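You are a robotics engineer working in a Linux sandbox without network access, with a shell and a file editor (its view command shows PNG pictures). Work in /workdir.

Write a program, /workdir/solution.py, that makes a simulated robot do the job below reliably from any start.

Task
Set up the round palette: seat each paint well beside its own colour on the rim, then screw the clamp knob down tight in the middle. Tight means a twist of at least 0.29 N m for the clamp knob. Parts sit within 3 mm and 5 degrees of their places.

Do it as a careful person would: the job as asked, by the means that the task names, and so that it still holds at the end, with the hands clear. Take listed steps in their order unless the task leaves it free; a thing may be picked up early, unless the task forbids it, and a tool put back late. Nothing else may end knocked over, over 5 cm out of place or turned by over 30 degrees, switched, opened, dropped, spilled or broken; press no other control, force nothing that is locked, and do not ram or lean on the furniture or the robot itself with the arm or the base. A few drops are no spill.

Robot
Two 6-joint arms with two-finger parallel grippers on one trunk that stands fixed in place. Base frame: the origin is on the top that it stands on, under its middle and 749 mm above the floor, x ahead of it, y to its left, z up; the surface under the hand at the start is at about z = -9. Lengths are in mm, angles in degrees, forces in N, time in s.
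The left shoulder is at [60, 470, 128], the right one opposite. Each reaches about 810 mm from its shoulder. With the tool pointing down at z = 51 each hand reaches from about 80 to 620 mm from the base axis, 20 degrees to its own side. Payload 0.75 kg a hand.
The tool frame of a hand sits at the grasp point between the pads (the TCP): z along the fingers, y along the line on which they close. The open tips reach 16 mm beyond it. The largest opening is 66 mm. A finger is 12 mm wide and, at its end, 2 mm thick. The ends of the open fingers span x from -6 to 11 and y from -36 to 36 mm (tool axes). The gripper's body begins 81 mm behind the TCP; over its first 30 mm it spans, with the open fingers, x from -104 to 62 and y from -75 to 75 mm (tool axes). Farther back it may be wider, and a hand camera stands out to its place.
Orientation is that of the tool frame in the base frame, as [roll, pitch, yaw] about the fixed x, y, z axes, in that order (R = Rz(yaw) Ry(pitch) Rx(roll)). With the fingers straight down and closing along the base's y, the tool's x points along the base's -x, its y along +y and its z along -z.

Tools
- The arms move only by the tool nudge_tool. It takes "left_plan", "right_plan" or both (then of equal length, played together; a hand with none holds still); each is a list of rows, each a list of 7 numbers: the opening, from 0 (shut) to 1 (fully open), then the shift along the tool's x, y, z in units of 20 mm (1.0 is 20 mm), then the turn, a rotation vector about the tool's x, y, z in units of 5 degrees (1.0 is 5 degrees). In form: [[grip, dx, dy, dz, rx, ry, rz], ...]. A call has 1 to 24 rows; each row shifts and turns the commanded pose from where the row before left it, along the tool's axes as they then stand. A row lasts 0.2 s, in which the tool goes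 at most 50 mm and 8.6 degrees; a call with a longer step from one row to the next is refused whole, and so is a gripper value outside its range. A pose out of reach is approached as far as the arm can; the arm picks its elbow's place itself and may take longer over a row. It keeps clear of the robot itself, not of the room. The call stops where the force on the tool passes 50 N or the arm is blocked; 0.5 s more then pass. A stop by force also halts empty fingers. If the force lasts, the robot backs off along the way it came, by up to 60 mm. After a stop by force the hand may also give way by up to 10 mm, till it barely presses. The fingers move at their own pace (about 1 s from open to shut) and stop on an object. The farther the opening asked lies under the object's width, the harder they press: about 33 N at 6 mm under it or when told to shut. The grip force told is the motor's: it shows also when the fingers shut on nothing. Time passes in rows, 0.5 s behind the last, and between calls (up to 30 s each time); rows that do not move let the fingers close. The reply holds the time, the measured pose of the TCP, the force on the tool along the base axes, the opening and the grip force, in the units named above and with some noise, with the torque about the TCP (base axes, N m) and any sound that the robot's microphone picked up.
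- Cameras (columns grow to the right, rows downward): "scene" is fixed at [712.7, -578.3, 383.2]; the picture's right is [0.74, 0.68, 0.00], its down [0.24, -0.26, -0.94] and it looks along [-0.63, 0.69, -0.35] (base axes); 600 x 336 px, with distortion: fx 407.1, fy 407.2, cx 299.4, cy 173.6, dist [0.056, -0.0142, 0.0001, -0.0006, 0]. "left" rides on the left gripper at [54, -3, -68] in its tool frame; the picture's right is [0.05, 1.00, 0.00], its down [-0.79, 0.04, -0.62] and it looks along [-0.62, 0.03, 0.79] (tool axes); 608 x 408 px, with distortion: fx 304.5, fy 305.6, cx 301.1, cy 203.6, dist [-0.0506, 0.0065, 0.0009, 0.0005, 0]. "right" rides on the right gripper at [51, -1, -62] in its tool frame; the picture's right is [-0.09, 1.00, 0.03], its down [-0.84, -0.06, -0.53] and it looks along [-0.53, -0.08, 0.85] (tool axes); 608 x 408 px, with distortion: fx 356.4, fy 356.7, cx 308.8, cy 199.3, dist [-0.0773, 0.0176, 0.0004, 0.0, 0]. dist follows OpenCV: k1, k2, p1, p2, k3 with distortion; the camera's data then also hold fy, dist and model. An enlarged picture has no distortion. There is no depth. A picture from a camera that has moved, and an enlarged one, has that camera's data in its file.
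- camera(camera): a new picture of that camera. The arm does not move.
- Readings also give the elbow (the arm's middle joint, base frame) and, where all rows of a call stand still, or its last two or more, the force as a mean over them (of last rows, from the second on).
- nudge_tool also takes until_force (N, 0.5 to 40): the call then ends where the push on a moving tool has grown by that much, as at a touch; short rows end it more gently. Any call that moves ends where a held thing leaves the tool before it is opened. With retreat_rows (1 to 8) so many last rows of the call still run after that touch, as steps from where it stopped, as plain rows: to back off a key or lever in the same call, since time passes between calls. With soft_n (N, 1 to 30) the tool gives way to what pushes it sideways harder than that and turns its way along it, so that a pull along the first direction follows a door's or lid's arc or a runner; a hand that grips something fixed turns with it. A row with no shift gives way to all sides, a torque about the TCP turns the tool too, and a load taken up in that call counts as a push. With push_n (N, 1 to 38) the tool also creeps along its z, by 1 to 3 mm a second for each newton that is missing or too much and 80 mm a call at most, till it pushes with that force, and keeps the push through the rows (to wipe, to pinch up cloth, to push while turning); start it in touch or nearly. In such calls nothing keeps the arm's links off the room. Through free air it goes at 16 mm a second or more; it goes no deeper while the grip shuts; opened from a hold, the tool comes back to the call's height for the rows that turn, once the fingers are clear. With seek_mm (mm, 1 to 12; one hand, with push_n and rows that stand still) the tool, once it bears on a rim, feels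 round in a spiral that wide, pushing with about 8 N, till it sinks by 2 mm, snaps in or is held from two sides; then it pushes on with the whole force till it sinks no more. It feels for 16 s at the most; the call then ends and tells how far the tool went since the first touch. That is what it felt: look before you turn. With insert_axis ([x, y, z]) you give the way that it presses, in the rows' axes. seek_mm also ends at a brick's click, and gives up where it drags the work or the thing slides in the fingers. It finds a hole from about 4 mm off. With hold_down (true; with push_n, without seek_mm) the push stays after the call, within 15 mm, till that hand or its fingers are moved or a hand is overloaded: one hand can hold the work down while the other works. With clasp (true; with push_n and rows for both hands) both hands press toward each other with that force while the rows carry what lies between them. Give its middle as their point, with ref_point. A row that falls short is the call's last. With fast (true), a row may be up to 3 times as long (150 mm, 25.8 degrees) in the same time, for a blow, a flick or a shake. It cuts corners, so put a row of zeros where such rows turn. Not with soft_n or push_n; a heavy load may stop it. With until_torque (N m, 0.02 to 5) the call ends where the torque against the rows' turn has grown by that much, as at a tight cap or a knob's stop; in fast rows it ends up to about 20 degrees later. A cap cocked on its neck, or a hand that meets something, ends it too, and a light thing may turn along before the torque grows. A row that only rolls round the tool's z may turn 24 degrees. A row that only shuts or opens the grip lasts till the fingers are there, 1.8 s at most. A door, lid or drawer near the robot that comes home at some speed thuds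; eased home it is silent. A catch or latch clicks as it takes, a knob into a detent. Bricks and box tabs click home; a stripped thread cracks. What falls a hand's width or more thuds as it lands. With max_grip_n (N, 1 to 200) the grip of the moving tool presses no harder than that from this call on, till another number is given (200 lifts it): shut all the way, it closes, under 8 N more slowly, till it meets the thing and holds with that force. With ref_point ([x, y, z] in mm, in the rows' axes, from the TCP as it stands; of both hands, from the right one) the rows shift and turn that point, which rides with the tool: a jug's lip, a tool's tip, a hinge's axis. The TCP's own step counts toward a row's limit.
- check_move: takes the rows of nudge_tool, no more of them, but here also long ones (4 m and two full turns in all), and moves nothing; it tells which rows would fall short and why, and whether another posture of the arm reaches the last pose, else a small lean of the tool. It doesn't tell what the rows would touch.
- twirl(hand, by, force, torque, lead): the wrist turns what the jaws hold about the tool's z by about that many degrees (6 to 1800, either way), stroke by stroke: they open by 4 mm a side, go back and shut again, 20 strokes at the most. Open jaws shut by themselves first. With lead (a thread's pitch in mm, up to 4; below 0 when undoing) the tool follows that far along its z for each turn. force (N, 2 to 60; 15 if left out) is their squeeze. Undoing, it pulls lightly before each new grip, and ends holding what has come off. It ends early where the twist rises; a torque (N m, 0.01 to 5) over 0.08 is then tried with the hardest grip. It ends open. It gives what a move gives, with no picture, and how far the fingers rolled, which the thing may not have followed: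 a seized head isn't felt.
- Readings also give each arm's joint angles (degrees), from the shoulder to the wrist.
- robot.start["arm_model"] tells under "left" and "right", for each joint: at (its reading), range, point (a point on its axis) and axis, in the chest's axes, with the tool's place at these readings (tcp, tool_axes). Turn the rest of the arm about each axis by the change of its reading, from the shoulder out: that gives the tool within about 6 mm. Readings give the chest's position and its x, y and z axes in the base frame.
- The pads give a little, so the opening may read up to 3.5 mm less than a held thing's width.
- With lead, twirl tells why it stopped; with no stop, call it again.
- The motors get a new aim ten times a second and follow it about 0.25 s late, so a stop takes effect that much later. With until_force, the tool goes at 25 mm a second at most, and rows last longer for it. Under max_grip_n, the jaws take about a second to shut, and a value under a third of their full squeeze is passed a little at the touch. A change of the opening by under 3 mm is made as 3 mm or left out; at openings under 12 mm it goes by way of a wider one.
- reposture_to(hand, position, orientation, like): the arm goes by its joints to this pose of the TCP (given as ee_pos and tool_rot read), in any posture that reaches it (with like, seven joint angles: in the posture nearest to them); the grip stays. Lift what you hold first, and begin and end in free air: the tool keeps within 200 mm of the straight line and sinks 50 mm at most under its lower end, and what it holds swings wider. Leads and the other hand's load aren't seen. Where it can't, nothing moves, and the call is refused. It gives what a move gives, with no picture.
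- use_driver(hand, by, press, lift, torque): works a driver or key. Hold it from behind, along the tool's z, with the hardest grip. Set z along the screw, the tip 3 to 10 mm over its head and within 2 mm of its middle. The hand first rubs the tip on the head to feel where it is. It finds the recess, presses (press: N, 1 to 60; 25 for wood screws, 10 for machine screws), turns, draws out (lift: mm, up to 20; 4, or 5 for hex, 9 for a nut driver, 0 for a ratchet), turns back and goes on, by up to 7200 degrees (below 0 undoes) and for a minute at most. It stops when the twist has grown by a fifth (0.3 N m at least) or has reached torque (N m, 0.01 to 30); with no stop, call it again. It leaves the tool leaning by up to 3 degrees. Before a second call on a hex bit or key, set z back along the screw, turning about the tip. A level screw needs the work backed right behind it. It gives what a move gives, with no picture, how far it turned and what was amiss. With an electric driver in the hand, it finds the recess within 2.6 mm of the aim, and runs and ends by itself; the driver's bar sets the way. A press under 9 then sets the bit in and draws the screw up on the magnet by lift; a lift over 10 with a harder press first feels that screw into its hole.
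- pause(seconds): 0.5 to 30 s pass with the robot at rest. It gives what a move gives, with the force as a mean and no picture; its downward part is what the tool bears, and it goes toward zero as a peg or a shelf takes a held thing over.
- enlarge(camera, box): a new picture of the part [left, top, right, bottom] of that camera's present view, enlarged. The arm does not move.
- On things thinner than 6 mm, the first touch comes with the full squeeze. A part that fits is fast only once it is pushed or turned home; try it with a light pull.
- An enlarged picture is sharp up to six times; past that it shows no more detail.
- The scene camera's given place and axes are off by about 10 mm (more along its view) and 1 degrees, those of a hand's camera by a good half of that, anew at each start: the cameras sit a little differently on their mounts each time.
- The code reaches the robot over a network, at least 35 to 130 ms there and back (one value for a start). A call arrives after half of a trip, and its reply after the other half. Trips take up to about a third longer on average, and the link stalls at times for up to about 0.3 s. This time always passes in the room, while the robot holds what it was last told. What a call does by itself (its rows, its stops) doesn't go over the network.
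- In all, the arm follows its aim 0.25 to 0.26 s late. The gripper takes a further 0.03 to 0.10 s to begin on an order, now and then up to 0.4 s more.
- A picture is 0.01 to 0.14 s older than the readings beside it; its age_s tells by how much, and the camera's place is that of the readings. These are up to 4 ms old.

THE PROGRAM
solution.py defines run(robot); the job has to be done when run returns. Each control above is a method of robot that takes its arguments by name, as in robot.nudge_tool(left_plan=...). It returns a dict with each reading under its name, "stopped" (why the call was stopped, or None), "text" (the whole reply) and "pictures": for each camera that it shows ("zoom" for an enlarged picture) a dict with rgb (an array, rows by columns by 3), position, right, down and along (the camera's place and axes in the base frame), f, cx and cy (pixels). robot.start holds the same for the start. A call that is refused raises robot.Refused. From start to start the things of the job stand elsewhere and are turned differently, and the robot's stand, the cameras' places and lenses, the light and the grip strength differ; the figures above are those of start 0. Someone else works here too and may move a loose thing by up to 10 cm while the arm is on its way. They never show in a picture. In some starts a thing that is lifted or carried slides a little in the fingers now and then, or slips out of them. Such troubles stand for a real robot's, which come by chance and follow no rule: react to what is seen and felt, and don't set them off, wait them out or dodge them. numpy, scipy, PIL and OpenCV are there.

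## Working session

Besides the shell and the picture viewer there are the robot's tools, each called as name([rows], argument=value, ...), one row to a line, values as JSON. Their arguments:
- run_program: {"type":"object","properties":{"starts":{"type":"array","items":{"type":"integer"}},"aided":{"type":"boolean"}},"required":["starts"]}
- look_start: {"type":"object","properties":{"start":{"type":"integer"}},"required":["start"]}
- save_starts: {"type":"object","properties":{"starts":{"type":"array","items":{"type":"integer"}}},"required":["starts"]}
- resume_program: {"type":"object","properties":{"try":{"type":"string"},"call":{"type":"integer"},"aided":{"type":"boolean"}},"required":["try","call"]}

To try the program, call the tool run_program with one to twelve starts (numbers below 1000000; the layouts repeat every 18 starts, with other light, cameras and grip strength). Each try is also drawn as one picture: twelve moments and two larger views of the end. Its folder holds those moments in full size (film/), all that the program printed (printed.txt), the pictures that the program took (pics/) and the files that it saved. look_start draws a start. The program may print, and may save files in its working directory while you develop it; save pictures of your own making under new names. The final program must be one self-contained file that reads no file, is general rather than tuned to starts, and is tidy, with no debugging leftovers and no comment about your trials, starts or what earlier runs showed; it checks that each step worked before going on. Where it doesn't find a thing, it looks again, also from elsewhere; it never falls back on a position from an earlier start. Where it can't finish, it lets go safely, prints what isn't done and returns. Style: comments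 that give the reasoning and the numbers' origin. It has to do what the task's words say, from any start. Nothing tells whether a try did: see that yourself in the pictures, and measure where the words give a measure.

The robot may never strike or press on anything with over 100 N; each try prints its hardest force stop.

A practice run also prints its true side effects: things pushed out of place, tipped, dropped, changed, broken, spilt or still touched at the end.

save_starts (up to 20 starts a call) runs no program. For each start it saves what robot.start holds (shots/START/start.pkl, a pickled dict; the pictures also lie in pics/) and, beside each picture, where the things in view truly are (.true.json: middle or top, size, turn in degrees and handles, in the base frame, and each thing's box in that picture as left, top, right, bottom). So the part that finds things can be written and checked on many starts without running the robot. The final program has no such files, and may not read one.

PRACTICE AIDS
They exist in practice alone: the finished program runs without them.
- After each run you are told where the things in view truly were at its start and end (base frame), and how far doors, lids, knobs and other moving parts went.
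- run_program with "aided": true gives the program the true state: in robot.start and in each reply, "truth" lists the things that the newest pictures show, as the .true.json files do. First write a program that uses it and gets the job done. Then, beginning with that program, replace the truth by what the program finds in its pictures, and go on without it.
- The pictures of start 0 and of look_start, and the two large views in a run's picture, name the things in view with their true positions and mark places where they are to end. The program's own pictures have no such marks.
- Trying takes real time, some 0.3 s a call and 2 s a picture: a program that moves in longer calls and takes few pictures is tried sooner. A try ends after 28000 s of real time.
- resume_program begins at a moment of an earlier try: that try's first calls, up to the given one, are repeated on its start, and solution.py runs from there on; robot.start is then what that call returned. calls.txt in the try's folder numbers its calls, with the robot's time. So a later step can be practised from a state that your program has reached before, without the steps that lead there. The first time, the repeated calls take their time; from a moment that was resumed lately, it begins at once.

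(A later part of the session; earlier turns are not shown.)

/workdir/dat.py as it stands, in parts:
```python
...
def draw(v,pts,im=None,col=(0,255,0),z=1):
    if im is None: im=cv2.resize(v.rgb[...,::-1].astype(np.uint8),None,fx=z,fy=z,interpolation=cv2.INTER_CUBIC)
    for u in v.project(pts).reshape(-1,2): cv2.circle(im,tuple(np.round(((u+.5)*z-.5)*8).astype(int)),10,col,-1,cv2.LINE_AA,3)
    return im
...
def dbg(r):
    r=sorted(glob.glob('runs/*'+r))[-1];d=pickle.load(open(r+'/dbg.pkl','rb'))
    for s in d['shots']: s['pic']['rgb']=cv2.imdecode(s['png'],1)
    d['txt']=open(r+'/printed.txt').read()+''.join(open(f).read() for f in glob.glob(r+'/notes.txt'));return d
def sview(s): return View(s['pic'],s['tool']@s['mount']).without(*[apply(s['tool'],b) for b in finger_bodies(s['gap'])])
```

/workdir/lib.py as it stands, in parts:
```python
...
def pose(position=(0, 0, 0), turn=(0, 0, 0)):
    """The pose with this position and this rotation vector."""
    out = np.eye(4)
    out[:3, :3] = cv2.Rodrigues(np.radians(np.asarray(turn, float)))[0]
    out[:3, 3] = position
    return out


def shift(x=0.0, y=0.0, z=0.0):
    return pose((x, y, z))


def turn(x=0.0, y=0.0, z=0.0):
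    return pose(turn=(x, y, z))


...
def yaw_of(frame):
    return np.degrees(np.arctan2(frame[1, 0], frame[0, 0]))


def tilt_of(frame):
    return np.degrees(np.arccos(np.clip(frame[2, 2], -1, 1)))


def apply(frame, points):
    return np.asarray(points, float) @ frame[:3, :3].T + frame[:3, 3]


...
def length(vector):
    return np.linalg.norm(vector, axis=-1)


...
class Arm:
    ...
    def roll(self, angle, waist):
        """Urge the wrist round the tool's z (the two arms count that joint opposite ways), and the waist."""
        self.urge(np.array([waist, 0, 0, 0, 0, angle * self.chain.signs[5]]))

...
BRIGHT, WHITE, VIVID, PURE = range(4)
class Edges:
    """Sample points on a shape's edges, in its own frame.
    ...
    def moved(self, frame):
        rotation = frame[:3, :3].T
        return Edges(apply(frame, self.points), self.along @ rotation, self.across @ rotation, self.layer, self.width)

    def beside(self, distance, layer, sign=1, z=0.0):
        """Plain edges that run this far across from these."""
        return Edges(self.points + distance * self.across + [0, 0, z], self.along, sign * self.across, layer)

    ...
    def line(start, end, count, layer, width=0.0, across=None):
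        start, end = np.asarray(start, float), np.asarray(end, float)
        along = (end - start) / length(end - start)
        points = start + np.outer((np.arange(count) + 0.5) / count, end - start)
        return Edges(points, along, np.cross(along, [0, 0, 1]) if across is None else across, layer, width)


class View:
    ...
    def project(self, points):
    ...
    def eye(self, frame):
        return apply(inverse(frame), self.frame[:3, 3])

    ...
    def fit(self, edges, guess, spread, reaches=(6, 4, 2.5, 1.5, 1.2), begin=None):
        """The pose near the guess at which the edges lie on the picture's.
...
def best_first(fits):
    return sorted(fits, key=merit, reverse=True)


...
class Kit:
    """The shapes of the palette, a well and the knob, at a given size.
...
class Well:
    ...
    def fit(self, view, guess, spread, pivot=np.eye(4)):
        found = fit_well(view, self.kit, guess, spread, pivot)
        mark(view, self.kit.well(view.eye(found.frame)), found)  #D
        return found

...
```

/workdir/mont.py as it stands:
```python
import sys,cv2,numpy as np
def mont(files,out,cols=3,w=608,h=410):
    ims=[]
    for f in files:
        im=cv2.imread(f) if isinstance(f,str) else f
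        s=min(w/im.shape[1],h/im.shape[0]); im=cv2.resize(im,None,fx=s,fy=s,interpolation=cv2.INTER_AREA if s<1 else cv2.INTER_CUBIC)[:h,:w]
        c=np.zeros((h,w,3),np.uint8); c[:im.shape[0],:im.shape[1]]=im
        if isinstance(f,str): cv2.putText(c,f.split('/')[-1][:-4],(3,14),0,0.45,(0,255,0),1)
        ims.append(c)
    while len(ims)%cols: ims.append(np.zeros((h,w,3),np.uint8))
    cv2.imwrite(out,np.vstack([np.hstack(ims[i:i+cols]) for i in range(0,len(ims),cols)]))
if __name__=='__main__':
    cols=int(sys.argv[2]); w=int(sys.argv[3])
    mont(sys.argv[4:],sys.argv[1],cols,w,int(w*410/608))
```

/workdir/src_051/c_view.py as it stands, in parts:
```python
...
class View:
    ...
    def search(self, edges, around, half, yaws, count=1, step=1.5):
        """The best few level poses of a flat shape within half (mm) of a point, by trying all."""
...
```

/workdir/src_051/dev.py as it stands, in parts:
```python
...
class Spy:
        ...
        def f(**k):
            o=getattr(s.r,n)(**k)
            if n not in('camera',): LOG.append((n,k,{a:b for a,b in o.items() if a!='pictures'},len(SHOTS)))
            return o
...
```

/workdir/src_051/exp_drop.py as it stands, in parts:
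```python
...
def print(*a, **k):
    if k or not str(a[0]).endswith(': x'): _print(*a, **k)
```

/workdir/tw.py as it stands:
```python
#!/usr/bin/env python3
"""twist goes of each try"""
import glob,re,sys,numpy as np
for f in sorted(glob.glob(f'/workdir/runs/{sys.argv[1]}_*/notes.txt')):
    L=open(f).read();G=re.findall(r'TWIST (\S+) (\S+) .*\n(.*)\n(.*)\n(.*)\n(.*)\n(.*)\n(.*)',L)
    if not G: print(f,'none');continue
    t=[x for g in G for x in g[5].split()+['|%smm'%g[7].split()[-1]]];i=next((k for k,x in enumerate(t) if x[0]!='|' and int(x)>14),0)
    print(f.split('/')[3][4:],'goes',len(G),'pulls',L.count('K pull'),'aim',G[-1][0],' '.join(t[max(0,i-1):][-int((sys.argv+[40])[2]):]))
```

run_program(starts=[54,55,56,57,58,59,60,61,62,63,64,65])

```text
start 54: the program ran to its end; ended at 737 s after 605 calls; force stops 0; side effects: none; picture: runs/052_start54/film.png
truly, at the start (base frame, mm): round palette middle [266.0, 30.0, 15.0], turned -66.0 degrees; scarlet paint well middle [229.0, -157.0, 8.0], turned -90.0 degrees; gamboge paint well middle [318.0, -206.0, 8.0], turned 156.0 degrees; lemon yellow paint well middle [501.0, -93.0, 2.0], turned -92.0 degrees; phthalo blue paint well middle [206.0, 241.0, 8.0], turned 118.0 degrees; ultramarine paint well middle [260.0, 355.0, 8.0], turned 80.0 degrees; permanent rose paint well middle [353.0, 254.0, 8.0], turned 9.0 degrees; clamp knob middle [224.0, -239.0, 9.0], turned 128.0 degrees; knob tray middle [307.0, -181.0, -2.0], turned -78.0 degrees; well tray middle [266.0, 299.0, -2.0], turned -77.0 degrees
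truly, at the end (base frame, mm): round palette middle [259.0, 32.0, 15.0], turned -67.0 degrees; scarlet paint well middle [302.0, 26.0, 18.0], turned -97.0 degrees; gamboge paint well middle [276.0, -9.0, 18.0], turned -157.0 degrees; lemon yellow paint well middle [233.0, -2.0, 18.0], turned 143.0 degrees; phthalo blue paint well middle [215.0, 37.0, 18.0], turned 83.0 degrees; ultramarine paint well middle [242.0, 72.0, 18.0], turned 23.0 degrees; permanent rose paint well middle [285.0, 66.0, 18.0], turned -37.0 degrees; clamp knob middle [259.0, 32.0, 40.0], turned 64.0 degrees; well tray middle [266.0, 299.0, -2.0], turned -77.0 degrees; knob tray middle [307.0, -181.0, -2.0], turned -78.0 degrees
Done: six wells are seated and the knob is tight.

start 55: the program ran to its end; ended at 753 s after 572 calls; force stops 0; side effects: none; picture: runs/052_start55/film.png
truly, at the start (base frame, mm): round palette middle [240.0, 13.0, 22.0], turned -31.0 degrees; scarlet paint well middle [334.0, 159.0, 14.0], turned 102.0 degrees; gamboge paint well middle [327.0, 300.0, 14.0], turned -47.0 degrees; lemon yellow paint well middle [269.0, -235.0, 14.0], turned -109.0 degrees; phthalo blue paint well middle [158.0, -174.0, 14.0], turned 19.0 degrees; ultramarine paint well middle [227.0, 241.0, 14.0], turned -14.0 degrees; permanent rose paint well middle [162.0, -278.0, 14.0], turned -50.0 degrees; clamp knob middle [163.0, -362.0, 9.0], turned 11.0 degrees; well tray middle [295.0, 245.0, 3.0], turned -114.0 degrees; knob tray middle [199.0, -214.0, 3.0], turned -103.0 degrees
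truly, at the end (base frame, mm): round palette middle [240.0, 12.0, 22.0], turned -31.0 degrees; scarlet paint well middle [280.0, 34.0, 25.0], turned -61.0 degrees; gamboge paint well middle [279.0, -12.0, 25.0], turned -121.0 degrees; lemon yellow paint well middle [239.0, -33.0, 25.0], turned 179.0 degrees; phthalo blue paint well middle [201.0, -10.0, 25.0], turned 119.0 degrees; ultramarine paint well middle [201.0, 36.0, 25.0], turned 59.0 degrees; permanent rose paint well middle [240.0, 58.0, 25.0], turned -1.0 degrees; clamp knob middle [240.0, 12.0, 48.0], turned 117.0 degrees; well tray middle [294.0, 245.0, 3.0], turned -114.0 degrees; knob tray middle [199.0, -214.0, 3.0], turned -103.0 degrees
Done: six wells are seated and the knob is tight.

start 56: the program ran to its end; ended at 770 s after 612 calls; force stops 0; side effects: none; picture: runs/052_start56/film.png
truly, at the start (base frame, mm): round palette middle [274.0, 63.0, 14.0], turned -84.0 degrees; scarlet paint well middle [257.0, 247.0, 7.0], turned 158.0 degrees; gamboge paint well middle [204.0, -105.0, 7.0], turned -102.0 degrees; lemon yellow paint well middle [335.0, 350.0, 7.0], turned 23.0 degrees; phthalo blue paint well middle [457.0, 136.0, 1.0], turned 38.0 degrees; ultramarine paint well middle [286.0, -231.0, 7.0], turned -3.0 degrees; permanent rose paint well middle [323.0, -121.0, 7.0], turned -120.0 degrees; clamp knob middle [87.0, -287.0, 2.0], turned 21.0 degrees; knob tray middle [264.0, -175.0, -2.0], turned -95.0 degrees; well tray middle [321.0, 303.0, -2.0], turned -100.0 degrees
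truly, at the end (base frame, mm): round palette middle [275.0, 65.0, 14.0], turned -85.0 degrees; scarlet paint well middle [311.0, 48.0, 16.0], turned -115.0 degrees; gamboge paint well middle [279.0, 24.0, 16.0], turned -175.0 degrees; lemon yellow paint well middle [242.0, 41.0, 16.0], turned 125.0 degrees; phthalo blue paint well middle [238.0, 81.0, 16.0], turned 65.0 degrees; ultramarine paint well middle [271.0, 106.0, 16.0], turned 5.0 degrees; permanent rose paint well middle [308.0, 88.0, 16.0], turned -54.0 degrees; clamp knob middle [275.0, 65.0, 37.0], turned -117.0 degrees; well tray middle [321.0, 303.0, -2.0], turned -100.0 degrees; knob tray middle [264.0, -175.0, -2.0], turned -95.0 degrees
Done: six wells are seated and the knob is tight.

start 57: the program ran to its end; ended at 671 s after 546 calls; force stops 0; side effects: none; picture: runs/052_start57/film.png
truly, at the start (base frame, mm): round palette middle [198.0, 23.0, 22.0], turned -80.0 degrees; scarlet paint well middle [154.0, -166.0, 15.0], turned -76.0 degrees; gamboge paint well middle [112.0, 245.0, 15.0], turned 98.0 degrees; lemon yellow paint well middle [424.0, -150.0, 9.0], turned -130.0 degrees; phthalo blue paint well middle [273.0, 209.0, 15.0], turned 28.0 degrees; ultramarine paint well middle [169.0, 312.0, 15.0], turned 43.0 degrees; permanent rose paint well middle [272.0, -248.0, 15.0], turned 21.0 degrees; clamp knob middle [198.0, -274.0, 16.0], turned -117.0 degrees; knob tray middle [254.0, -197.0, 4.0], turned -82.0 degrees; well tray middle [173.0, 262.0, 4.0], turned -90.0 degrees
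truly, at the end (base frame, mm): round palette middle [196.0, 19.0, 22.0], turned -81.0 degrees; scarlet paint well middle [238.0, 2.0, 25.0], turned -111.0 degrees; gamboge paint well middle [202.0, -26.0, 25.0], turned -171.0 degrees; lemon yellow paint well middle [160.0, -9.0, 25.0], turned 129.0 degrees; phthalo blue paint well middle [153.0, 36.0, 25.0], turned 70.0 degrees; ultramarine paint well middle [189.0, 64.0, 25.0], turned 9.0 degrees; permanent rose paint well middle [232.0, 47.0, 25.0], turned -50.0 degrees; clamp knob middle [196.0, 19.0, 48.0], turned 49.0 degrees; well tray middle [173.0, 262.0, 4.0], turned -90.0 degrees; knob tray middle [254.0, -197.0, 4.0], turned -82.0 degrees; sample pan tin middle [267.0, -711.0, 6.0], turned -51.0 degrees
Done: six wells are seated and the knob is tight.

start 58: the program ran to its end; ended at 724 s after 561 calls; force stops 0; side effects: none; picture: runs/052_start58/film.png
truly, at the start (base frame, mm): round palette middle [232.0, -62.0, 19.0], turned -106.0 degrees; scarlet paint well middle [191.0, -231.0, 13.0], turned -156.0 degrees; gamboge paint well middle [226.0, 135.0, 13.0], turned 101.0 degrees; lemon yellow paint well middle [317.0, -240.0, 13.0], turned -7.0 degrees; phthalo blue paint well middle [278.0, 225.0, 13.0], turned 153.0 degrees; ultramarine paint well middle [256.0, -315.0, 13.0], turned -5.0 degrees; permanent rose paint well middle [304.0, 132.0, 13.0], turned -43.0 degrees; clamp knob middle [181.0, -329.0, 14.0], turned 144.0 degrees; knob tray middle [258.0, -275.0, 3.0], turned -87.0 degrees; well tray middle [286.0, 178.0, 3.0], turned -89.0 degrees
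truly, at the end (base frame, mm): round palette middle [232.0, -62.0, 19.0], turned -106.0 degrees; scarlet paint well middle [260.0, -91.0, 22.0], turned -136.0 degrees; gamboge paint well middle [221.0, -101.0, 22.0], turned 164.0 degrees; lemon yellow paint well middle [192.0, -71.0, 22.0], turned 104.0 degrees; phthalo blue paint well middle [203.0, -31.0, 22.0], turned 44.0 degrees; ultramarine paint well middle [244.0, -22.0, 22.0], turned -16.0 degrees; permanent rose paint well middle [272.0, -52.0, 22.0], turned -76.0 degrees; clamp knob middle [232.0, -62.0, 43.0], turned 146.0 degrees; knob tray middle [258.0, -275.0, 3.0], turned -87.0 degrees; well tray middle [286.0, 178.0, 3.0], turned -89.0 degrees
Done: six wells are seated and the knob is tight.

start 59: the program ran to its end; ended at 802 s after 603 calls; force stops 0; side effects: none; picture: runs/052_start59/film.png
truly, at the start (base frame, mm): round palette middle [257.0, -8.0, 15.0], turned -98.0 degrees; scarlet paint well middle [216.0, 219.0, 8.0], turned -160.0 degrees; gamboge paint well middle [307.0, 286.0, 8.0], turned -72.0 degrees; lemon yellow paint well middle [309.0, -288.0, 8.0], turned 120.0 degrees; phthalo blue paint well middle [464.0, 191.0, 2.0], turned 76.0 degrees; ultramarine paint well middle [243.0, -184.0, 8.0], turned -111.0 degrees; permanent rose paint well middle [364.0, -181.0, 8.0], turned 122.0 degrees; clamp knob middle [226.0, -289.0, 8.0], turned 169.0 degrees; well tray middle [264.0, 240.0, -3.0], turned -88.0 degrees; knob tray middle [296.0, -238.0, -3.0], turned -94.0 degrees
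truly, at the end (base frame, mm): round palette middle [259.0, -12.0, 15.0], turned -98.0 degrees; scarlet paint well middle [293.0, -39.0, 18.0], turned -128.0 degrees; gamboge paint well middle [253.0, -55.0, 18.0], turned 172.0 degrees; lemon yellow paint well middle [218.0, -28.0, 18.0], turned 112.0 degrees; phthalo blue paint well middle [225.0, 15.0, 18.0], turned 52.0 degrees; ultramarine paint well middle [265.0, 31.0, 18.0], turned -7.0 degrees; permanent rose paint well middle [300.0, 4.0, 18.0], turned -68.0 degrees; clamp knob middle [259.0, -12.0, 40.0], turned 119.0 degrees; knob tray middle [296.0, -238.0, -3.0], turned -93.0 degrees; well tray middle [264.0, 240.0, -3.0], turned -88.0 degrees
Done: six wells are seated and the knob is tight.

start 60: the program ran to its end; ended at 739 s after 572 calls; force stops 0; side effects: none; picture: runs/052_start60/film.png
truly, at the start (base frame, mm): round palette middle [241.0, 9.0, 18.0], turned -74.0 degrees; scarlet paint well middle [353.0, -172.0, 11.0], turned -100.0 degrees; gamboge paint well middle [207.0, -183.0, 11.0], turned 147.0 degrees; lemon yellow paint well middle [307.0, 232.0, 11.0], turned -142.0 degrees; phthalo blue paint well middle [155.0, 197.0, 11.0], turned -58.0 degrees; ultramarine paint well middle [224.0, 301.0, 11.0], turned 95.0 degrees; permanent rose paint well middle [329.0, -263.0, 11.0], turned 124.0 degrees; clamp knob middle [251.0, -361.0, 6.0], turned -72.0 degrees; knob tray middle [274.0, -210.0, 1.0], turned -81.0 degrees; well tray middle [223.0, 246.0, 1.0], turned -80.0 degrees
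truly, at the end (base frame, mm): round palette middle [240.0, 7.0, 18.0], turned -74.0 degrees; scarlet paint well middle [281.0, -4.0, 21.0], turned -104.0 degrees; gamboge paint well middle [251.0, -33.0, 21.0], turned -164.0 degrees; lemon yellow paint well middle [211.0, -22.0, 21.0], turned 136.0 degrees; phthalo blue paint well middle [199.0, 18.0, 21.0], turned 76.0 degrees; ultramarine paint well middle [229.0, 48.0, 21.0], turned 16.0 degrees; permanent rose paint well middle [270.0, 37.0, 21.0], turned -44.0 degrees; clamp knob middle [240.0, 7.0, 42.0], turned -107.0 degrees; well tray middle [223.0, 246.0, 1.0], turned -80.0 degrees; knob tray middle [274.0, -210.0, 1.0], turned -81.0 degrees
Done: six wells are seated and the knob is tight.

start 61: the program ran to its end; ended at 718 s after 536 calls; force stops 0; side effects: none; picture: runs/052_start61/film.png
truly, at the start (base frame, mm): round palette middle [174.0, 38.0, 18.0], turned -74.0 degrees; scarlet paint well middle [153.0, -180.0, 11.0], turned 136.0 degrees; gamboge paint well middle [116.0, 207.0, 11.0], turned 32.0 degrees; lemon yellow paint well middle [407.0, -157.0, 5.0], turned 169.0 degrees; phthalo blue paint well middle [426.0, 80.0, 5.0], turned 123.0 degrees; ultramarine paint well middle [208.0, 332.0, 11.0], turned 113.0 degrees; permanent rose paint well middle [222.0, -222.0, 11.0], turned 152.0 degrees; clamp knob middle [132.0, -246.0, 11.0], turned -89.0 degrees; knob tray middle [213.0, -196.0, 0.0], turned -87.0 degrees; well tray middle [176.0, 270.0, 0.0], turned -86.0 degrees
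truly, at the end (base frame, mm): round palette middle [172.0, 35.0, 18.0], turned -76.0 degrees; scarlet paint well middle [217.0, 21.0, 21.0], turned -106.0 degrees; gamboge paint well middle [183.0, -10.0, 21.0], turned -166.0 degrees; lemon yellow paint well middle [139.0, 3.0, 21.0], turned 134.0 degrees; phthalo blue paint well middle [128.0, 49.0, 21.0], turned 74.0 degrees; ultramarine paint well middle [162.0, 80.0, 21.0], turned 14.0 degrees; permanent rose paint well middle [206.0, 67.0, 21.0], turned -46.0 degrees; clamp knob middle [172.0, 35.0, 45.0], turned -150.0 degrees; well tray middle [176.0, 270.0, 0.0], turned -86.0 degrees; knob tray middle [213.0, -196.0, 0.0], turned -87.0 degrees
Done: six wells are seated and the knob is tight.

start 62: the program ran to its end; ended at 752 s after 578 calls; force stops 0; side effects: none; picture: runs/052_start62/film.png
truly, at the start (base frame, mm): round palette middle [226.0, -37.0, 14.0], turned 88.0 degrees; scarlet paint well middle [287.0, -244.0, 7.0], turned 125.0 degrees; gamboge paint well middle [185.0, -317.0, 7.0], turned 167.0 degrees; lemon yellow paint well middle [19.0, 172.0, 1.0], turned -64.0 degrees; phthalo blue paint well middle [256.0, 146.0, 7.0], turned -141.0 degrees; ultramarine paint well middle [130.0, -211.0, 7.0], turned -109.0 degrees; permanent rose paint well middle [174.0, 249.0, 7.0], turned 173.0 degrees; clamp knob middle [251.0, 323.0, 2.0], turned -125.0 degrees; well tray middle [204.0, -267.0, -3.0], turned 83.0 degrees; knob tray middle [184.0, 188.0, -3.0], turned 93.0 degrees
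truly, at the end (base frame, mm): round palette middle [226.0, -34.0, 14.0], turned 86.0 degrees; scarlet paint well middle [191.0, -10.0, 17.0], turned 56.0 degrees; gamboge paint well middle [229.0, 8.0, 17.0], turned -4.0 degrees; lemon yellow paint well middle [264.0, -17.0, 17.0], turned -64.0 degrees; phthalo blue paint well middle [261.0, -59.0, 17.0], turned -124.0 degrees; ultramarine paint well middle [223.0, -76.0, 17.0], turned 176.0 degrees; permanent rose paint well middle [188.0, -53.0, 17.0], turned 116.0 degrees; clamp knob middle [226.0, -34.0, 38.0], turned 134.0 degrees; well tray middle [204.0, -267.0, -3.0], turned 83.0 degrees; knob tray middle [184.0, 188.0, -3.0], turned 93.0 degrees
Done: six wells are seated and the knob is tight.

start 63: the program ran to its end; ended at 678 s after 525 calls; force stops 0; side effects: none; picture: runs/052_start63/film.png
truly, at the start (base frame, mm): round palette middle [176.0, 40.0, 17.0], turned 106.0 degrees; scarlet paint well middle [90.0, 200.0, 10.0], turned 40.0 degrees; gamboge paint well middle [304.0, -137.0, 10.0], turned -31.0 degrees; lemon yellow paint well middle [148.0, 322.0, 10.0], turned -2.0 degrees; phthalo blue paint well middle [16.0, -94.0, 4.0], turned -82.0 degrees; ultramarine paint well middle [224.0, -240.0, 10.0], turned 140.0 degrees; permanent rose paint well middle [196.0, 221.0, 10.0], turned -137.0 degrees; clamp knob middle [219.0, 340.0, 11.0], turned 32.0 degrees; well tray middle [240.0, -196.0, 0.0], turned 91.0 degrees; knob tray middle [139.0, 265.0, 0.0], turned 99.0 degrees
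truly, at the end (base frame, mm): round palette middle [178.0, 52.0, 17.0], turned 102.0 degrees; scarlet paint well middle [137.0, 66.0, 20.0], turned 72.0 degrees; gamboge paint well middle [170.0, 95.0, 20.0], turned 12.0 degrees; lemon yellow paint well middle [211.0, 82.0, 20.0], turned -48.0 degrees; phthalo blue paint well middle [220.0, 38.0, 20.0], turned -108.0 degrees; ultramarine paint well middle [187.0, 10.0, 20.0], turned -168.0 degrees; permanent rose paint well middle [146.0, 24.0, 20.0], turned 132.0 degrees; clamp knob middle [178.0, 52.0, 42.0], turned -178.0 degrees; knob tray middle [139.0, 265.0, 0.0], turned 99.0 degrees; well tray middle [240.0, -196.0, 0.0], turned 91.0 degrees
Done: six wells are seated and the knob is tight.

start 64: the program ran to its end; ended at 822 s after 596 calls; force stops 0; side effects: none; picture: runs/052_start64/film.png
truly, at the start (base frame, mm): round palette middle [230.0, 70.0, 22.0], turned -5.0 degrees; scarlet paint well middle [235.0, -131.0, 14.0], turned -93.0 degrees; gamboge paint well middle [236.0, 270.0, 14.0], turned 76.0 degrees; lemon yellow paint well middle [141.0, -131.0, 14.0], turned 70.0 degrees; phthalo blue paint well middle [529.0, 51.0, 9.0], turned -54.0 degrees; ultramarine paint well middle [316.0, 338.0, 14.0], turned 75.0 degrees; permanent rose paint well middle [194.0, -245.0, 14.0], turned 164.0 degrees; clamp knob middle [102.0, -206.0, 15.0], turned -173.0 degrees; knob tray middle [190.0, -180.0, 4.0], turned -100.0 degrees; well tray middle [293.0, 291.0, 4.0], turned -100.0 degrees
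truly, at the end (base frame, mm): round palette middle [231.0, 69.0, 22.0], turned -8.0 degrees; scarlet paint well middle [258.0, 103.0, 25.0], turned -38.0 degrees; gamboge paint well middle [274.0, 63.0, 25.0], turned -98.0 degrees; lemon yellow paint well middle [246.0, 28.0, 25.0], turned -158.0 degrees; phthalo blue paint well middle [203.0, 34.0, 25.0], turned 142.0 degrees; ultramarine paint well middle [187.0, 76.0, 25.0], turned 82.0 degrees; permanent rose paint well middle [214.0, 110.0, 25.0], turned 23.0 degrees; clamp knob middle [231.0, 69.0, 47.0], turned -107.0 degrees; well tray middle [293.0, 291.0, 4.0], turned -100.0 degrees; knob tray middle [190.0, -180.0, 4.0], turned -100.0 degrees
Done: six wells are seated and the knob is tight.

start 65: the program ran to its end; ended at 738 s after 541 calls; force stops 0; side effects: none; picture: runs/052_start65/film.png
truly, at the start (base frame, mm): round palette middle [213.0, 54.0, 19.0], turned -85.0 degrees; scarlet paint well middle [253.0, 308.0, 11.0], turned 167.0 degrees; gamboge paint well middle [320.0, 235.0, 11.0], turned -95.0 degrees; lemon yellow paint well middle [294.0, -181.0, 11.0], turned -64.0 degrees; phthalo blue paint well middle [173.0, -152.0, 11.0], turned 59.0 degrees; ultramarine paint well middle [218.0, 227.0, 11.0], turned -22.0 degrees; permanent rose paint well middle [244.0, -249.0, 11.0], turned 59.0 degrees; clamp knob middle [161.0, -244.0, 12.0], turned -62.0 degrees; knob tray middle [235.0, -201.0, 0.0], turned -88.0 degrees; well tray middle [261.0, 276.0, 0.0], turned -86.0 degrees
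truly, at the end (base frame, mm): round palette middle [211.0, 49.0, 19.0], turned -86.0 degrees; scarlet paint well middle [251.0, 28.0, 22.0], turned -116.0 degrees; gamboge paint well middle [213.0, 3.0, 22.0], turned -177.0 degrees; lemon yellow paint well middle [172.0, 24.0, 22.0], turned 124.0 degrees; phthalo blue paint well middle [170.0, 70.0, 22.0], turned 63.0 degrees; ultramarine paint well middle [209.0, 95.0, 22.0], turned 3.0 degrees; permanent rose paint well middle [249.0, 74.0, 22.0], turned -57.0 degrees; clamp knob middle [211.0, 49.0, 45.0], turned 14.0 degrees; well tray middle [261.0, 276.0, 0.0], turned -86.0 degrees; knob tray middle [235.0, -201.0, 0.0], turned -88.0 degrees
Done: six wells are seated and the knob is tight.
```

```bash
cd /workdir; ./tw.py 052 22; grep -h "calibrated" runs/052*/notes.txt | awk -F']' '{print $3}' | cut -c1-14 | tr '\n' ';'; echo; grep -h "spot" runs/05[12]*/notes.txt | python3 -c "
import sys,re,numpy as np
for l in sys.stdin:
    v=np.array(re.search(r' \[(.*?)\]',l)[1].split(),float)
    if np.hypot(*v[:2])>12: print(l[:110].strip())
"
```

```text
start54 goes 3 pulls 1 aim 0.58 66 |3mm -1 2 15 10 15 18 15 32 32 36 30 32 42 55 44 54 66 66 50 |1mm
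start55 goes 3 pulls 2 aim 0.65 5 66 80 |2mm
start56 goes 3 pulls 2 aim 0.53 43 42 13 39 40 45 |2mm 7 21 21 31 49 22 39 35 30 31 54 56 71 68 |0mm
start57 goes 3 pulls 1 aim 0.63 2 34 30 41 47 60 65 78 |1mm
start58 goes 3 pulls 1 aim 0.57 54 52 |4mm 2 27 30 47 48 47 51 40 22 29 17 14 17 27 30 34 66 76 |3mm
start59 goes 3 pulls 1 aim 0.62 0 26 16 31 40 46 55 60 55 48 51 80 |2mm
start60 goes 2 pulls 1 aim 0.62 4 25 15 25 36 44 50 50 67 76 |2mm
start61 goes 2 pulls 1 aim 0.65 9 53 70 77 |0mm
start62 goes 3 pulls 1 aim 0.53 43 32 41 35 22 45 22 22 35 42 |5mm 38 28 38 23 45 32 55 48 50 66 |1mm
start63 goes 2 pulls 1 aim 0.59 5 18 16 6 25 27 30 34 43 39 38 60 37 45 59 53 58 55 68 57 |3mm
start64 goes 2 pulls 1 aim 0.59 17 19 18 34 27 38 38 39 47 37 46 44 29 31 27 37 32 43 71 40 79 |2mm
start65 goes 3 pulls 1 aim 0.64 6 45 39 54 76 |2mm
 187.96 0.48 [; 197.86 0.44 [; 176.73 0.72 [; 195.91 0.47 [; 177.50 0.40 [; 188.25 0.45 [; 182.87 0.45 [; 199.82 0.53 [; 181.27 0.38 [; 185.76 0.45 [; 189.22 0.69 [; 195.99 0.46 [;
[57]   spot the gamboge well [-21.4 -53.1   3.1  -0.1  -0.2   2.0] 0.98 1.00 1
[27]   spot the scarlet well [77.2 17.7  2.2 -0.1 -0.6  4.7] 0.99 1.00 1
[80]   spot the clamp knob [  1.7 -13.7  -4.4  -0.1  -0.1   0.0] 1.00 1.00 4
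[20]   spot the permanent rose well [-14.4  48.9  -1.5   0.2   0.1   0.0] 1.00 1.00 2
[78]   spot the clamp knob [  7.7 -13.8  -4.0   0.2  -0.3   0.0] 1.00 1.00 2
[76]   spot the clamp knob [ -5.2 -12.9  -3.9   0.3   0.1  -0.0] 1.00 1.00 7
```

```bash
cd /workdir && cat > /tmp/t2.py <<'E'
import sys,time,re;sys.path.insert(0,'/workdir')
from dat import *
import lib;lib.mark=lib.note=lambda *a:0
d=dbg('050_start39');txt=d['txt']
m=re.search(r'calibrated \d+ \[(.*?)\] ([\d.]+)',txt);kit=Kit(float(m[2])/190);table=float(m[1].split()[2])-kit.rim_height
s=kit.size;h=kit.well_height
lying=shift(0,-h/2,20*s)@turn(x=90)@turn(z=30)
brim=kit.well_strip.beside(kit.wall/2,WHITE).moved(lying);brim=brim[brim.across[:,2]>0.3]
ends=brim[[brim.points[:,0].argmin(),brim.points[:,0].argmax()]]
roof=Edges(brim.points,brim.along,[0,-1,0],WHITE)+Edges(brim.points+[0,h,0],brim.along,[0,1,0],WHITE)
for p,k in zip(ends.points,(-1,1)): roof=roof+Edges.line(p,p+[0,h,0],6,WHITE,across=[k,0,0])
print(ends.points,table)
for i in list(range(35,43))+list(range(12,18)):
    v=sview(d['shots'][i]);t=time.process_time()
    fits=best_first(v.fit(roof,g@pose((0,0,-35),(0,0,a)),(8,8,8,1,1,8),(10,6,4,2.5,1.5)) for g in v.search(roof,np.array([190,110,table+38.]),160,np.arange(0,180,8),5) for a in (0,180))
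    print(i,'%.1f'%(time.process_time()-t),[(f.frame[:3,3].round(),round(yaw_of(f.frame)),round(float(f.support),2),round(f.shown,2)) for f in fits[:3]])
E
python3 /tmp/t2.py | sed 's/array//g'
```

```text
[[-24.89 -11.59  19.4 ]
 [ 27.82 -11.59  21.75]] -4.899800000000003
35 0.3 [(([240., -49.,  -4.]), 18, 0.25, 1.0), (([240., -47.,  -3.]), -169, 0.24, 1.0), (([234.,  54.,   5.]), -155, 0.24, 1.0)]
36 0.3 [(([175., 133., -14.]), 16, 0.58, 1.0), (([176., 122.,  15.]), 3, 0.41, 1.0), (([176., 121.,  16.]), 2, 0.39, 1.0)]
37 0.3 [(([182., 121.,  13.]), -5, 0.36, 1.0), (([213.,  96.,  -3.]), 175, 0.34, 1.0), (([185., 121.,  13.]), 170, 0.3, 1.0)]
38 0.3 [(([181., 133.,  -8.]), -170, 0.71, 1.0), (([178., 133.,  -8.]), 9, 0.7, 1.0), (([181., 133.,  -8.]), -170, 0.7, 1.0)]
39 0.2 [(([179., 121.,  10.]), 12, 0.61, 1.0), (([173., 126.,  -5.]), -109, 0.46, 1.0), (([185., 124.,   6.]), -170, 0.38, 1.0)]
40 0.3 [(([190., 127.,   6.]), -163, 0.63, 0.93), (([192., 131.,  -2.]), -165, 0.63, 0.92), (([213.,  95.,   8.]), -175, 0.37, 1.0)]
41 0.2 [(([179., -49.,   4.]), 158, 0.49, 1.0), (([152.,  42.,  -1.]), 75, 0.45, 1.0), (([153.,  45.,   2.]), -104, 0.39, 1.0)]
42 0.3 [(([176., 133., -10.]), 13, 0.66, 1.0), (([174., 134., -15.]), 15, 0.66, 1.0), (([183., 134.,  -6.]), -168, 0.64, 1.0)]
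12 0.3 [(([266., 200.,  -1.]), 25, 0.28, 0.99), (([214., 117.,  -5.]), 157, 0.24, 1.0), (([227., 115.,  -6.]), 159, 0.21, 1.0)]
13 0.3 [(([167., -12.,  28.]), 63, 0.37, 1.0), (([168.,  -7.,  31.]), -120, 0.22, 1.0), (([141., -40.,   9.]), 95, 0.17, 1.0)]
14 0.3 [(([256., -38.,  -9.]), 63, 0.38, 1.0), (([251., -29.,   1.]), -121, 0.33, 1.0), (([ 45.,  -8., -10.]), 71, 0.32, 1.0)]
15 0.3 [(([237.,  57.,   3.]), -164, 0.54, 1.0), (([233.,  53.,  11.]), 7, 0.33, 1.0), (([267.,  56.,  -4.]), -9, 0.28, 1.0)]
16 0.3 [(([230., -32.,  -1.]), -161, 0.26, 1.0), (([220., -26.,   6.]), 17, 0.25, 1.0), (([230., -36.,  -5.]), 21, 0.24, 1.0)]
17 0.3 [(([177.,  45.,  26.]), 179, 0.29, 1.0), (([170.,  39.,   8.]), 11, 0.28, 1.0), (([41.,  1., -2.]), -85, 0.17, 1.0)]
```

```bash
cd /workdir && cat > /tmp/t2.py <<'E'
import sys,time,re;sys.path.insert(0,'/workdir')
from dat import *
import lib;lib.mark=lib.note=lambda *a:0
d=dbg('050_start39');txt=d['txt']
m=re.search(r'calibrated \d+ \[(.*?)\] ([\d.]+)',txt);kit=Kit(float(m[2])/190);table=float(m[1].split()[2])-kit.rim_height
s=kit.size;h=kit.well_height
def roof(frame,eye):
    brim=kit.well_strip.beside(kit.wall/2,WHITE)
    brim=brim[(brim.across@frame[2,:3]>0.3)&(np.sum((eye-brim.points)*brim.across,1)>0)]
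    return Edges(brim.points,brim.along,[0,0,1],WHITE)+Edges(brim.points-[0,0,h],brim.along,[0,0,-1],WHITE)
box=np.array([[25,h/2,0],[-25,h/2,0],[-25,-h/2,0],[25,-h/2,0]])
L=[Edges.line(a,b,int(length(a-b)/3),WHITE) for a,b in zip(box,np.roll(box,-1,0))];block=sum(L[1:],L[0])
ims=[]
for i in list(range(35,43))+list(range(12,18)):
    v=sview(d['shots'][i]);t=time.process_time()
    G=[g@shift(0,-h/2,-14)@turn(x=90)@turn(z=a) for g in v.search(block,np.array([190,110,table+38.]),160,np.arange(0,180,8),5) for a in (30,150,270)]
    fits=best_first(v.fit(roof(g,v.eye(g)),g,(8,8,8,4,4,4),(10,6,4,2.5,1.5)) for g in G)
    print(i,'%.1f'%(time.process_time()-t),[(apply(f.frame,[0,0,-h/2]).round(),round(tilt_of(f.frame)),round(yaw_of(f.frame@turn(y=-90))),round(float(f.support),2)) for f in fits[:3]])
    if i>34:
        f=fits[0];im=draw(v,apply(f.frame,roof(f.frame,v.eye(f.frame)).points),z=2);u=v.project(f.frame[:3,3])*2
        ims.append(cv2.getRectSubPix(im,(260,260),tuple(map(float,u))))
cv2.imwrite('/tmp/m.png',np.vstack([np.hstack(ims[k:k+4]) for k in range(0,8,4)]))
E
python3 /tmp/t2.py | sed 's/array//g'
```

```text
35 0.3 [(([162.,  85.,   4.]), 73, -55, 0.56), (([168.,  99.,  11.]), 86, -48, 0.44), (([162.,  95.,   6.]), 87, -46, 0.35)]
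36 0.4 [(([180., 132.,  22.]), 90, -79, 0.95), (([178., 131.,  18.]), 90, -79, 0.89), (([178., 131.,  18.]), 90, -80, 0.89)]
37 0.3 [(([206., 102.,  14.]), 103, -90, 0.7), (([213.,  95.,  29.]), 105, -99, 0.67), (([212.,  98.,  19.]), 102, -100, 0.58)]
38 0.4 [(([180., 133.,  13.]), 93, -81, 0.94), (([183., 133.,  12.]), 92, -81, 0.91), (([183., 133.,  11.]), 92, -81, 0.89)]
39 0.3 [(([176., 139.,   1.]), 83, -68, 0.61), (([185., 137.,  16.]), 87, 54, 0.5), (([172., 132.,  14.]), 91, -56, 0.44)]
40 0.4 [(([211., 104.,  11.]), 81, 88, 0.77), (([211., 104.,  13.]), 81, 87, 0.76), (([181., 143.,   3.]), 84, 95, 0.84)]
41 0.4 [(([148.,  45.,  13.]), 97, -19, 0.61), (([149.,  41.,  15.]), 94, -19, 0.58), (([172., -62.,  11.]), 114, 69, 0.54)]
42 0.4 [(([183., 134.,  15.]), 91, -79, 0.97), (([183., 134.,  15.]), 91, -79, 0.97), (([180., 133.,  19.]), 90, -79, 0.96)]
12 0.3 [(([204., 109.,  21.]), 94, 40, 0.4), (([206., 103.,  26.]), 82, 72, 0.32), (([207., 101.,  18.]), 93, 39, 0.32)]
13 0.4 [(([174., -24.,  25.]), 75, -24, 0.8), (([154.,  -5.,  23.]), 76, -24, 0.78), (([153.,  -5.,  26.]), 76, -24, 0.71)]
14 0.4 [(([252., -33.,  19.]), 89, -25, 0.7), (([158.,  50.,  49.]), 78, -77, 0.44), (([252., -27.,  20.]), 96, -29, 0.41)]
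15 0.4 [(([295.,  88.,  -8.]), 61, 32, 0.69), (([213.,  44.,  65.]), 91, -76, 0.57), (([294.,  80.,  -9.]), 68, 31, 0.44)]
16 0.4 [(([217., -63.,  -2.]), 67, -75, 0.26), (([203., -35.,  18.]), 94, -92, 0.25), (([201., -37.,  18.]), 92, -89, 0.23)]
17 0.4 [(([197.,  74.,  24.]), 91, 36, 0.46), (([188.,  78.,  22.]), 97, 42, 0.37), (([180.,  39.,  28.]), 87, -77, 0.37)]
```

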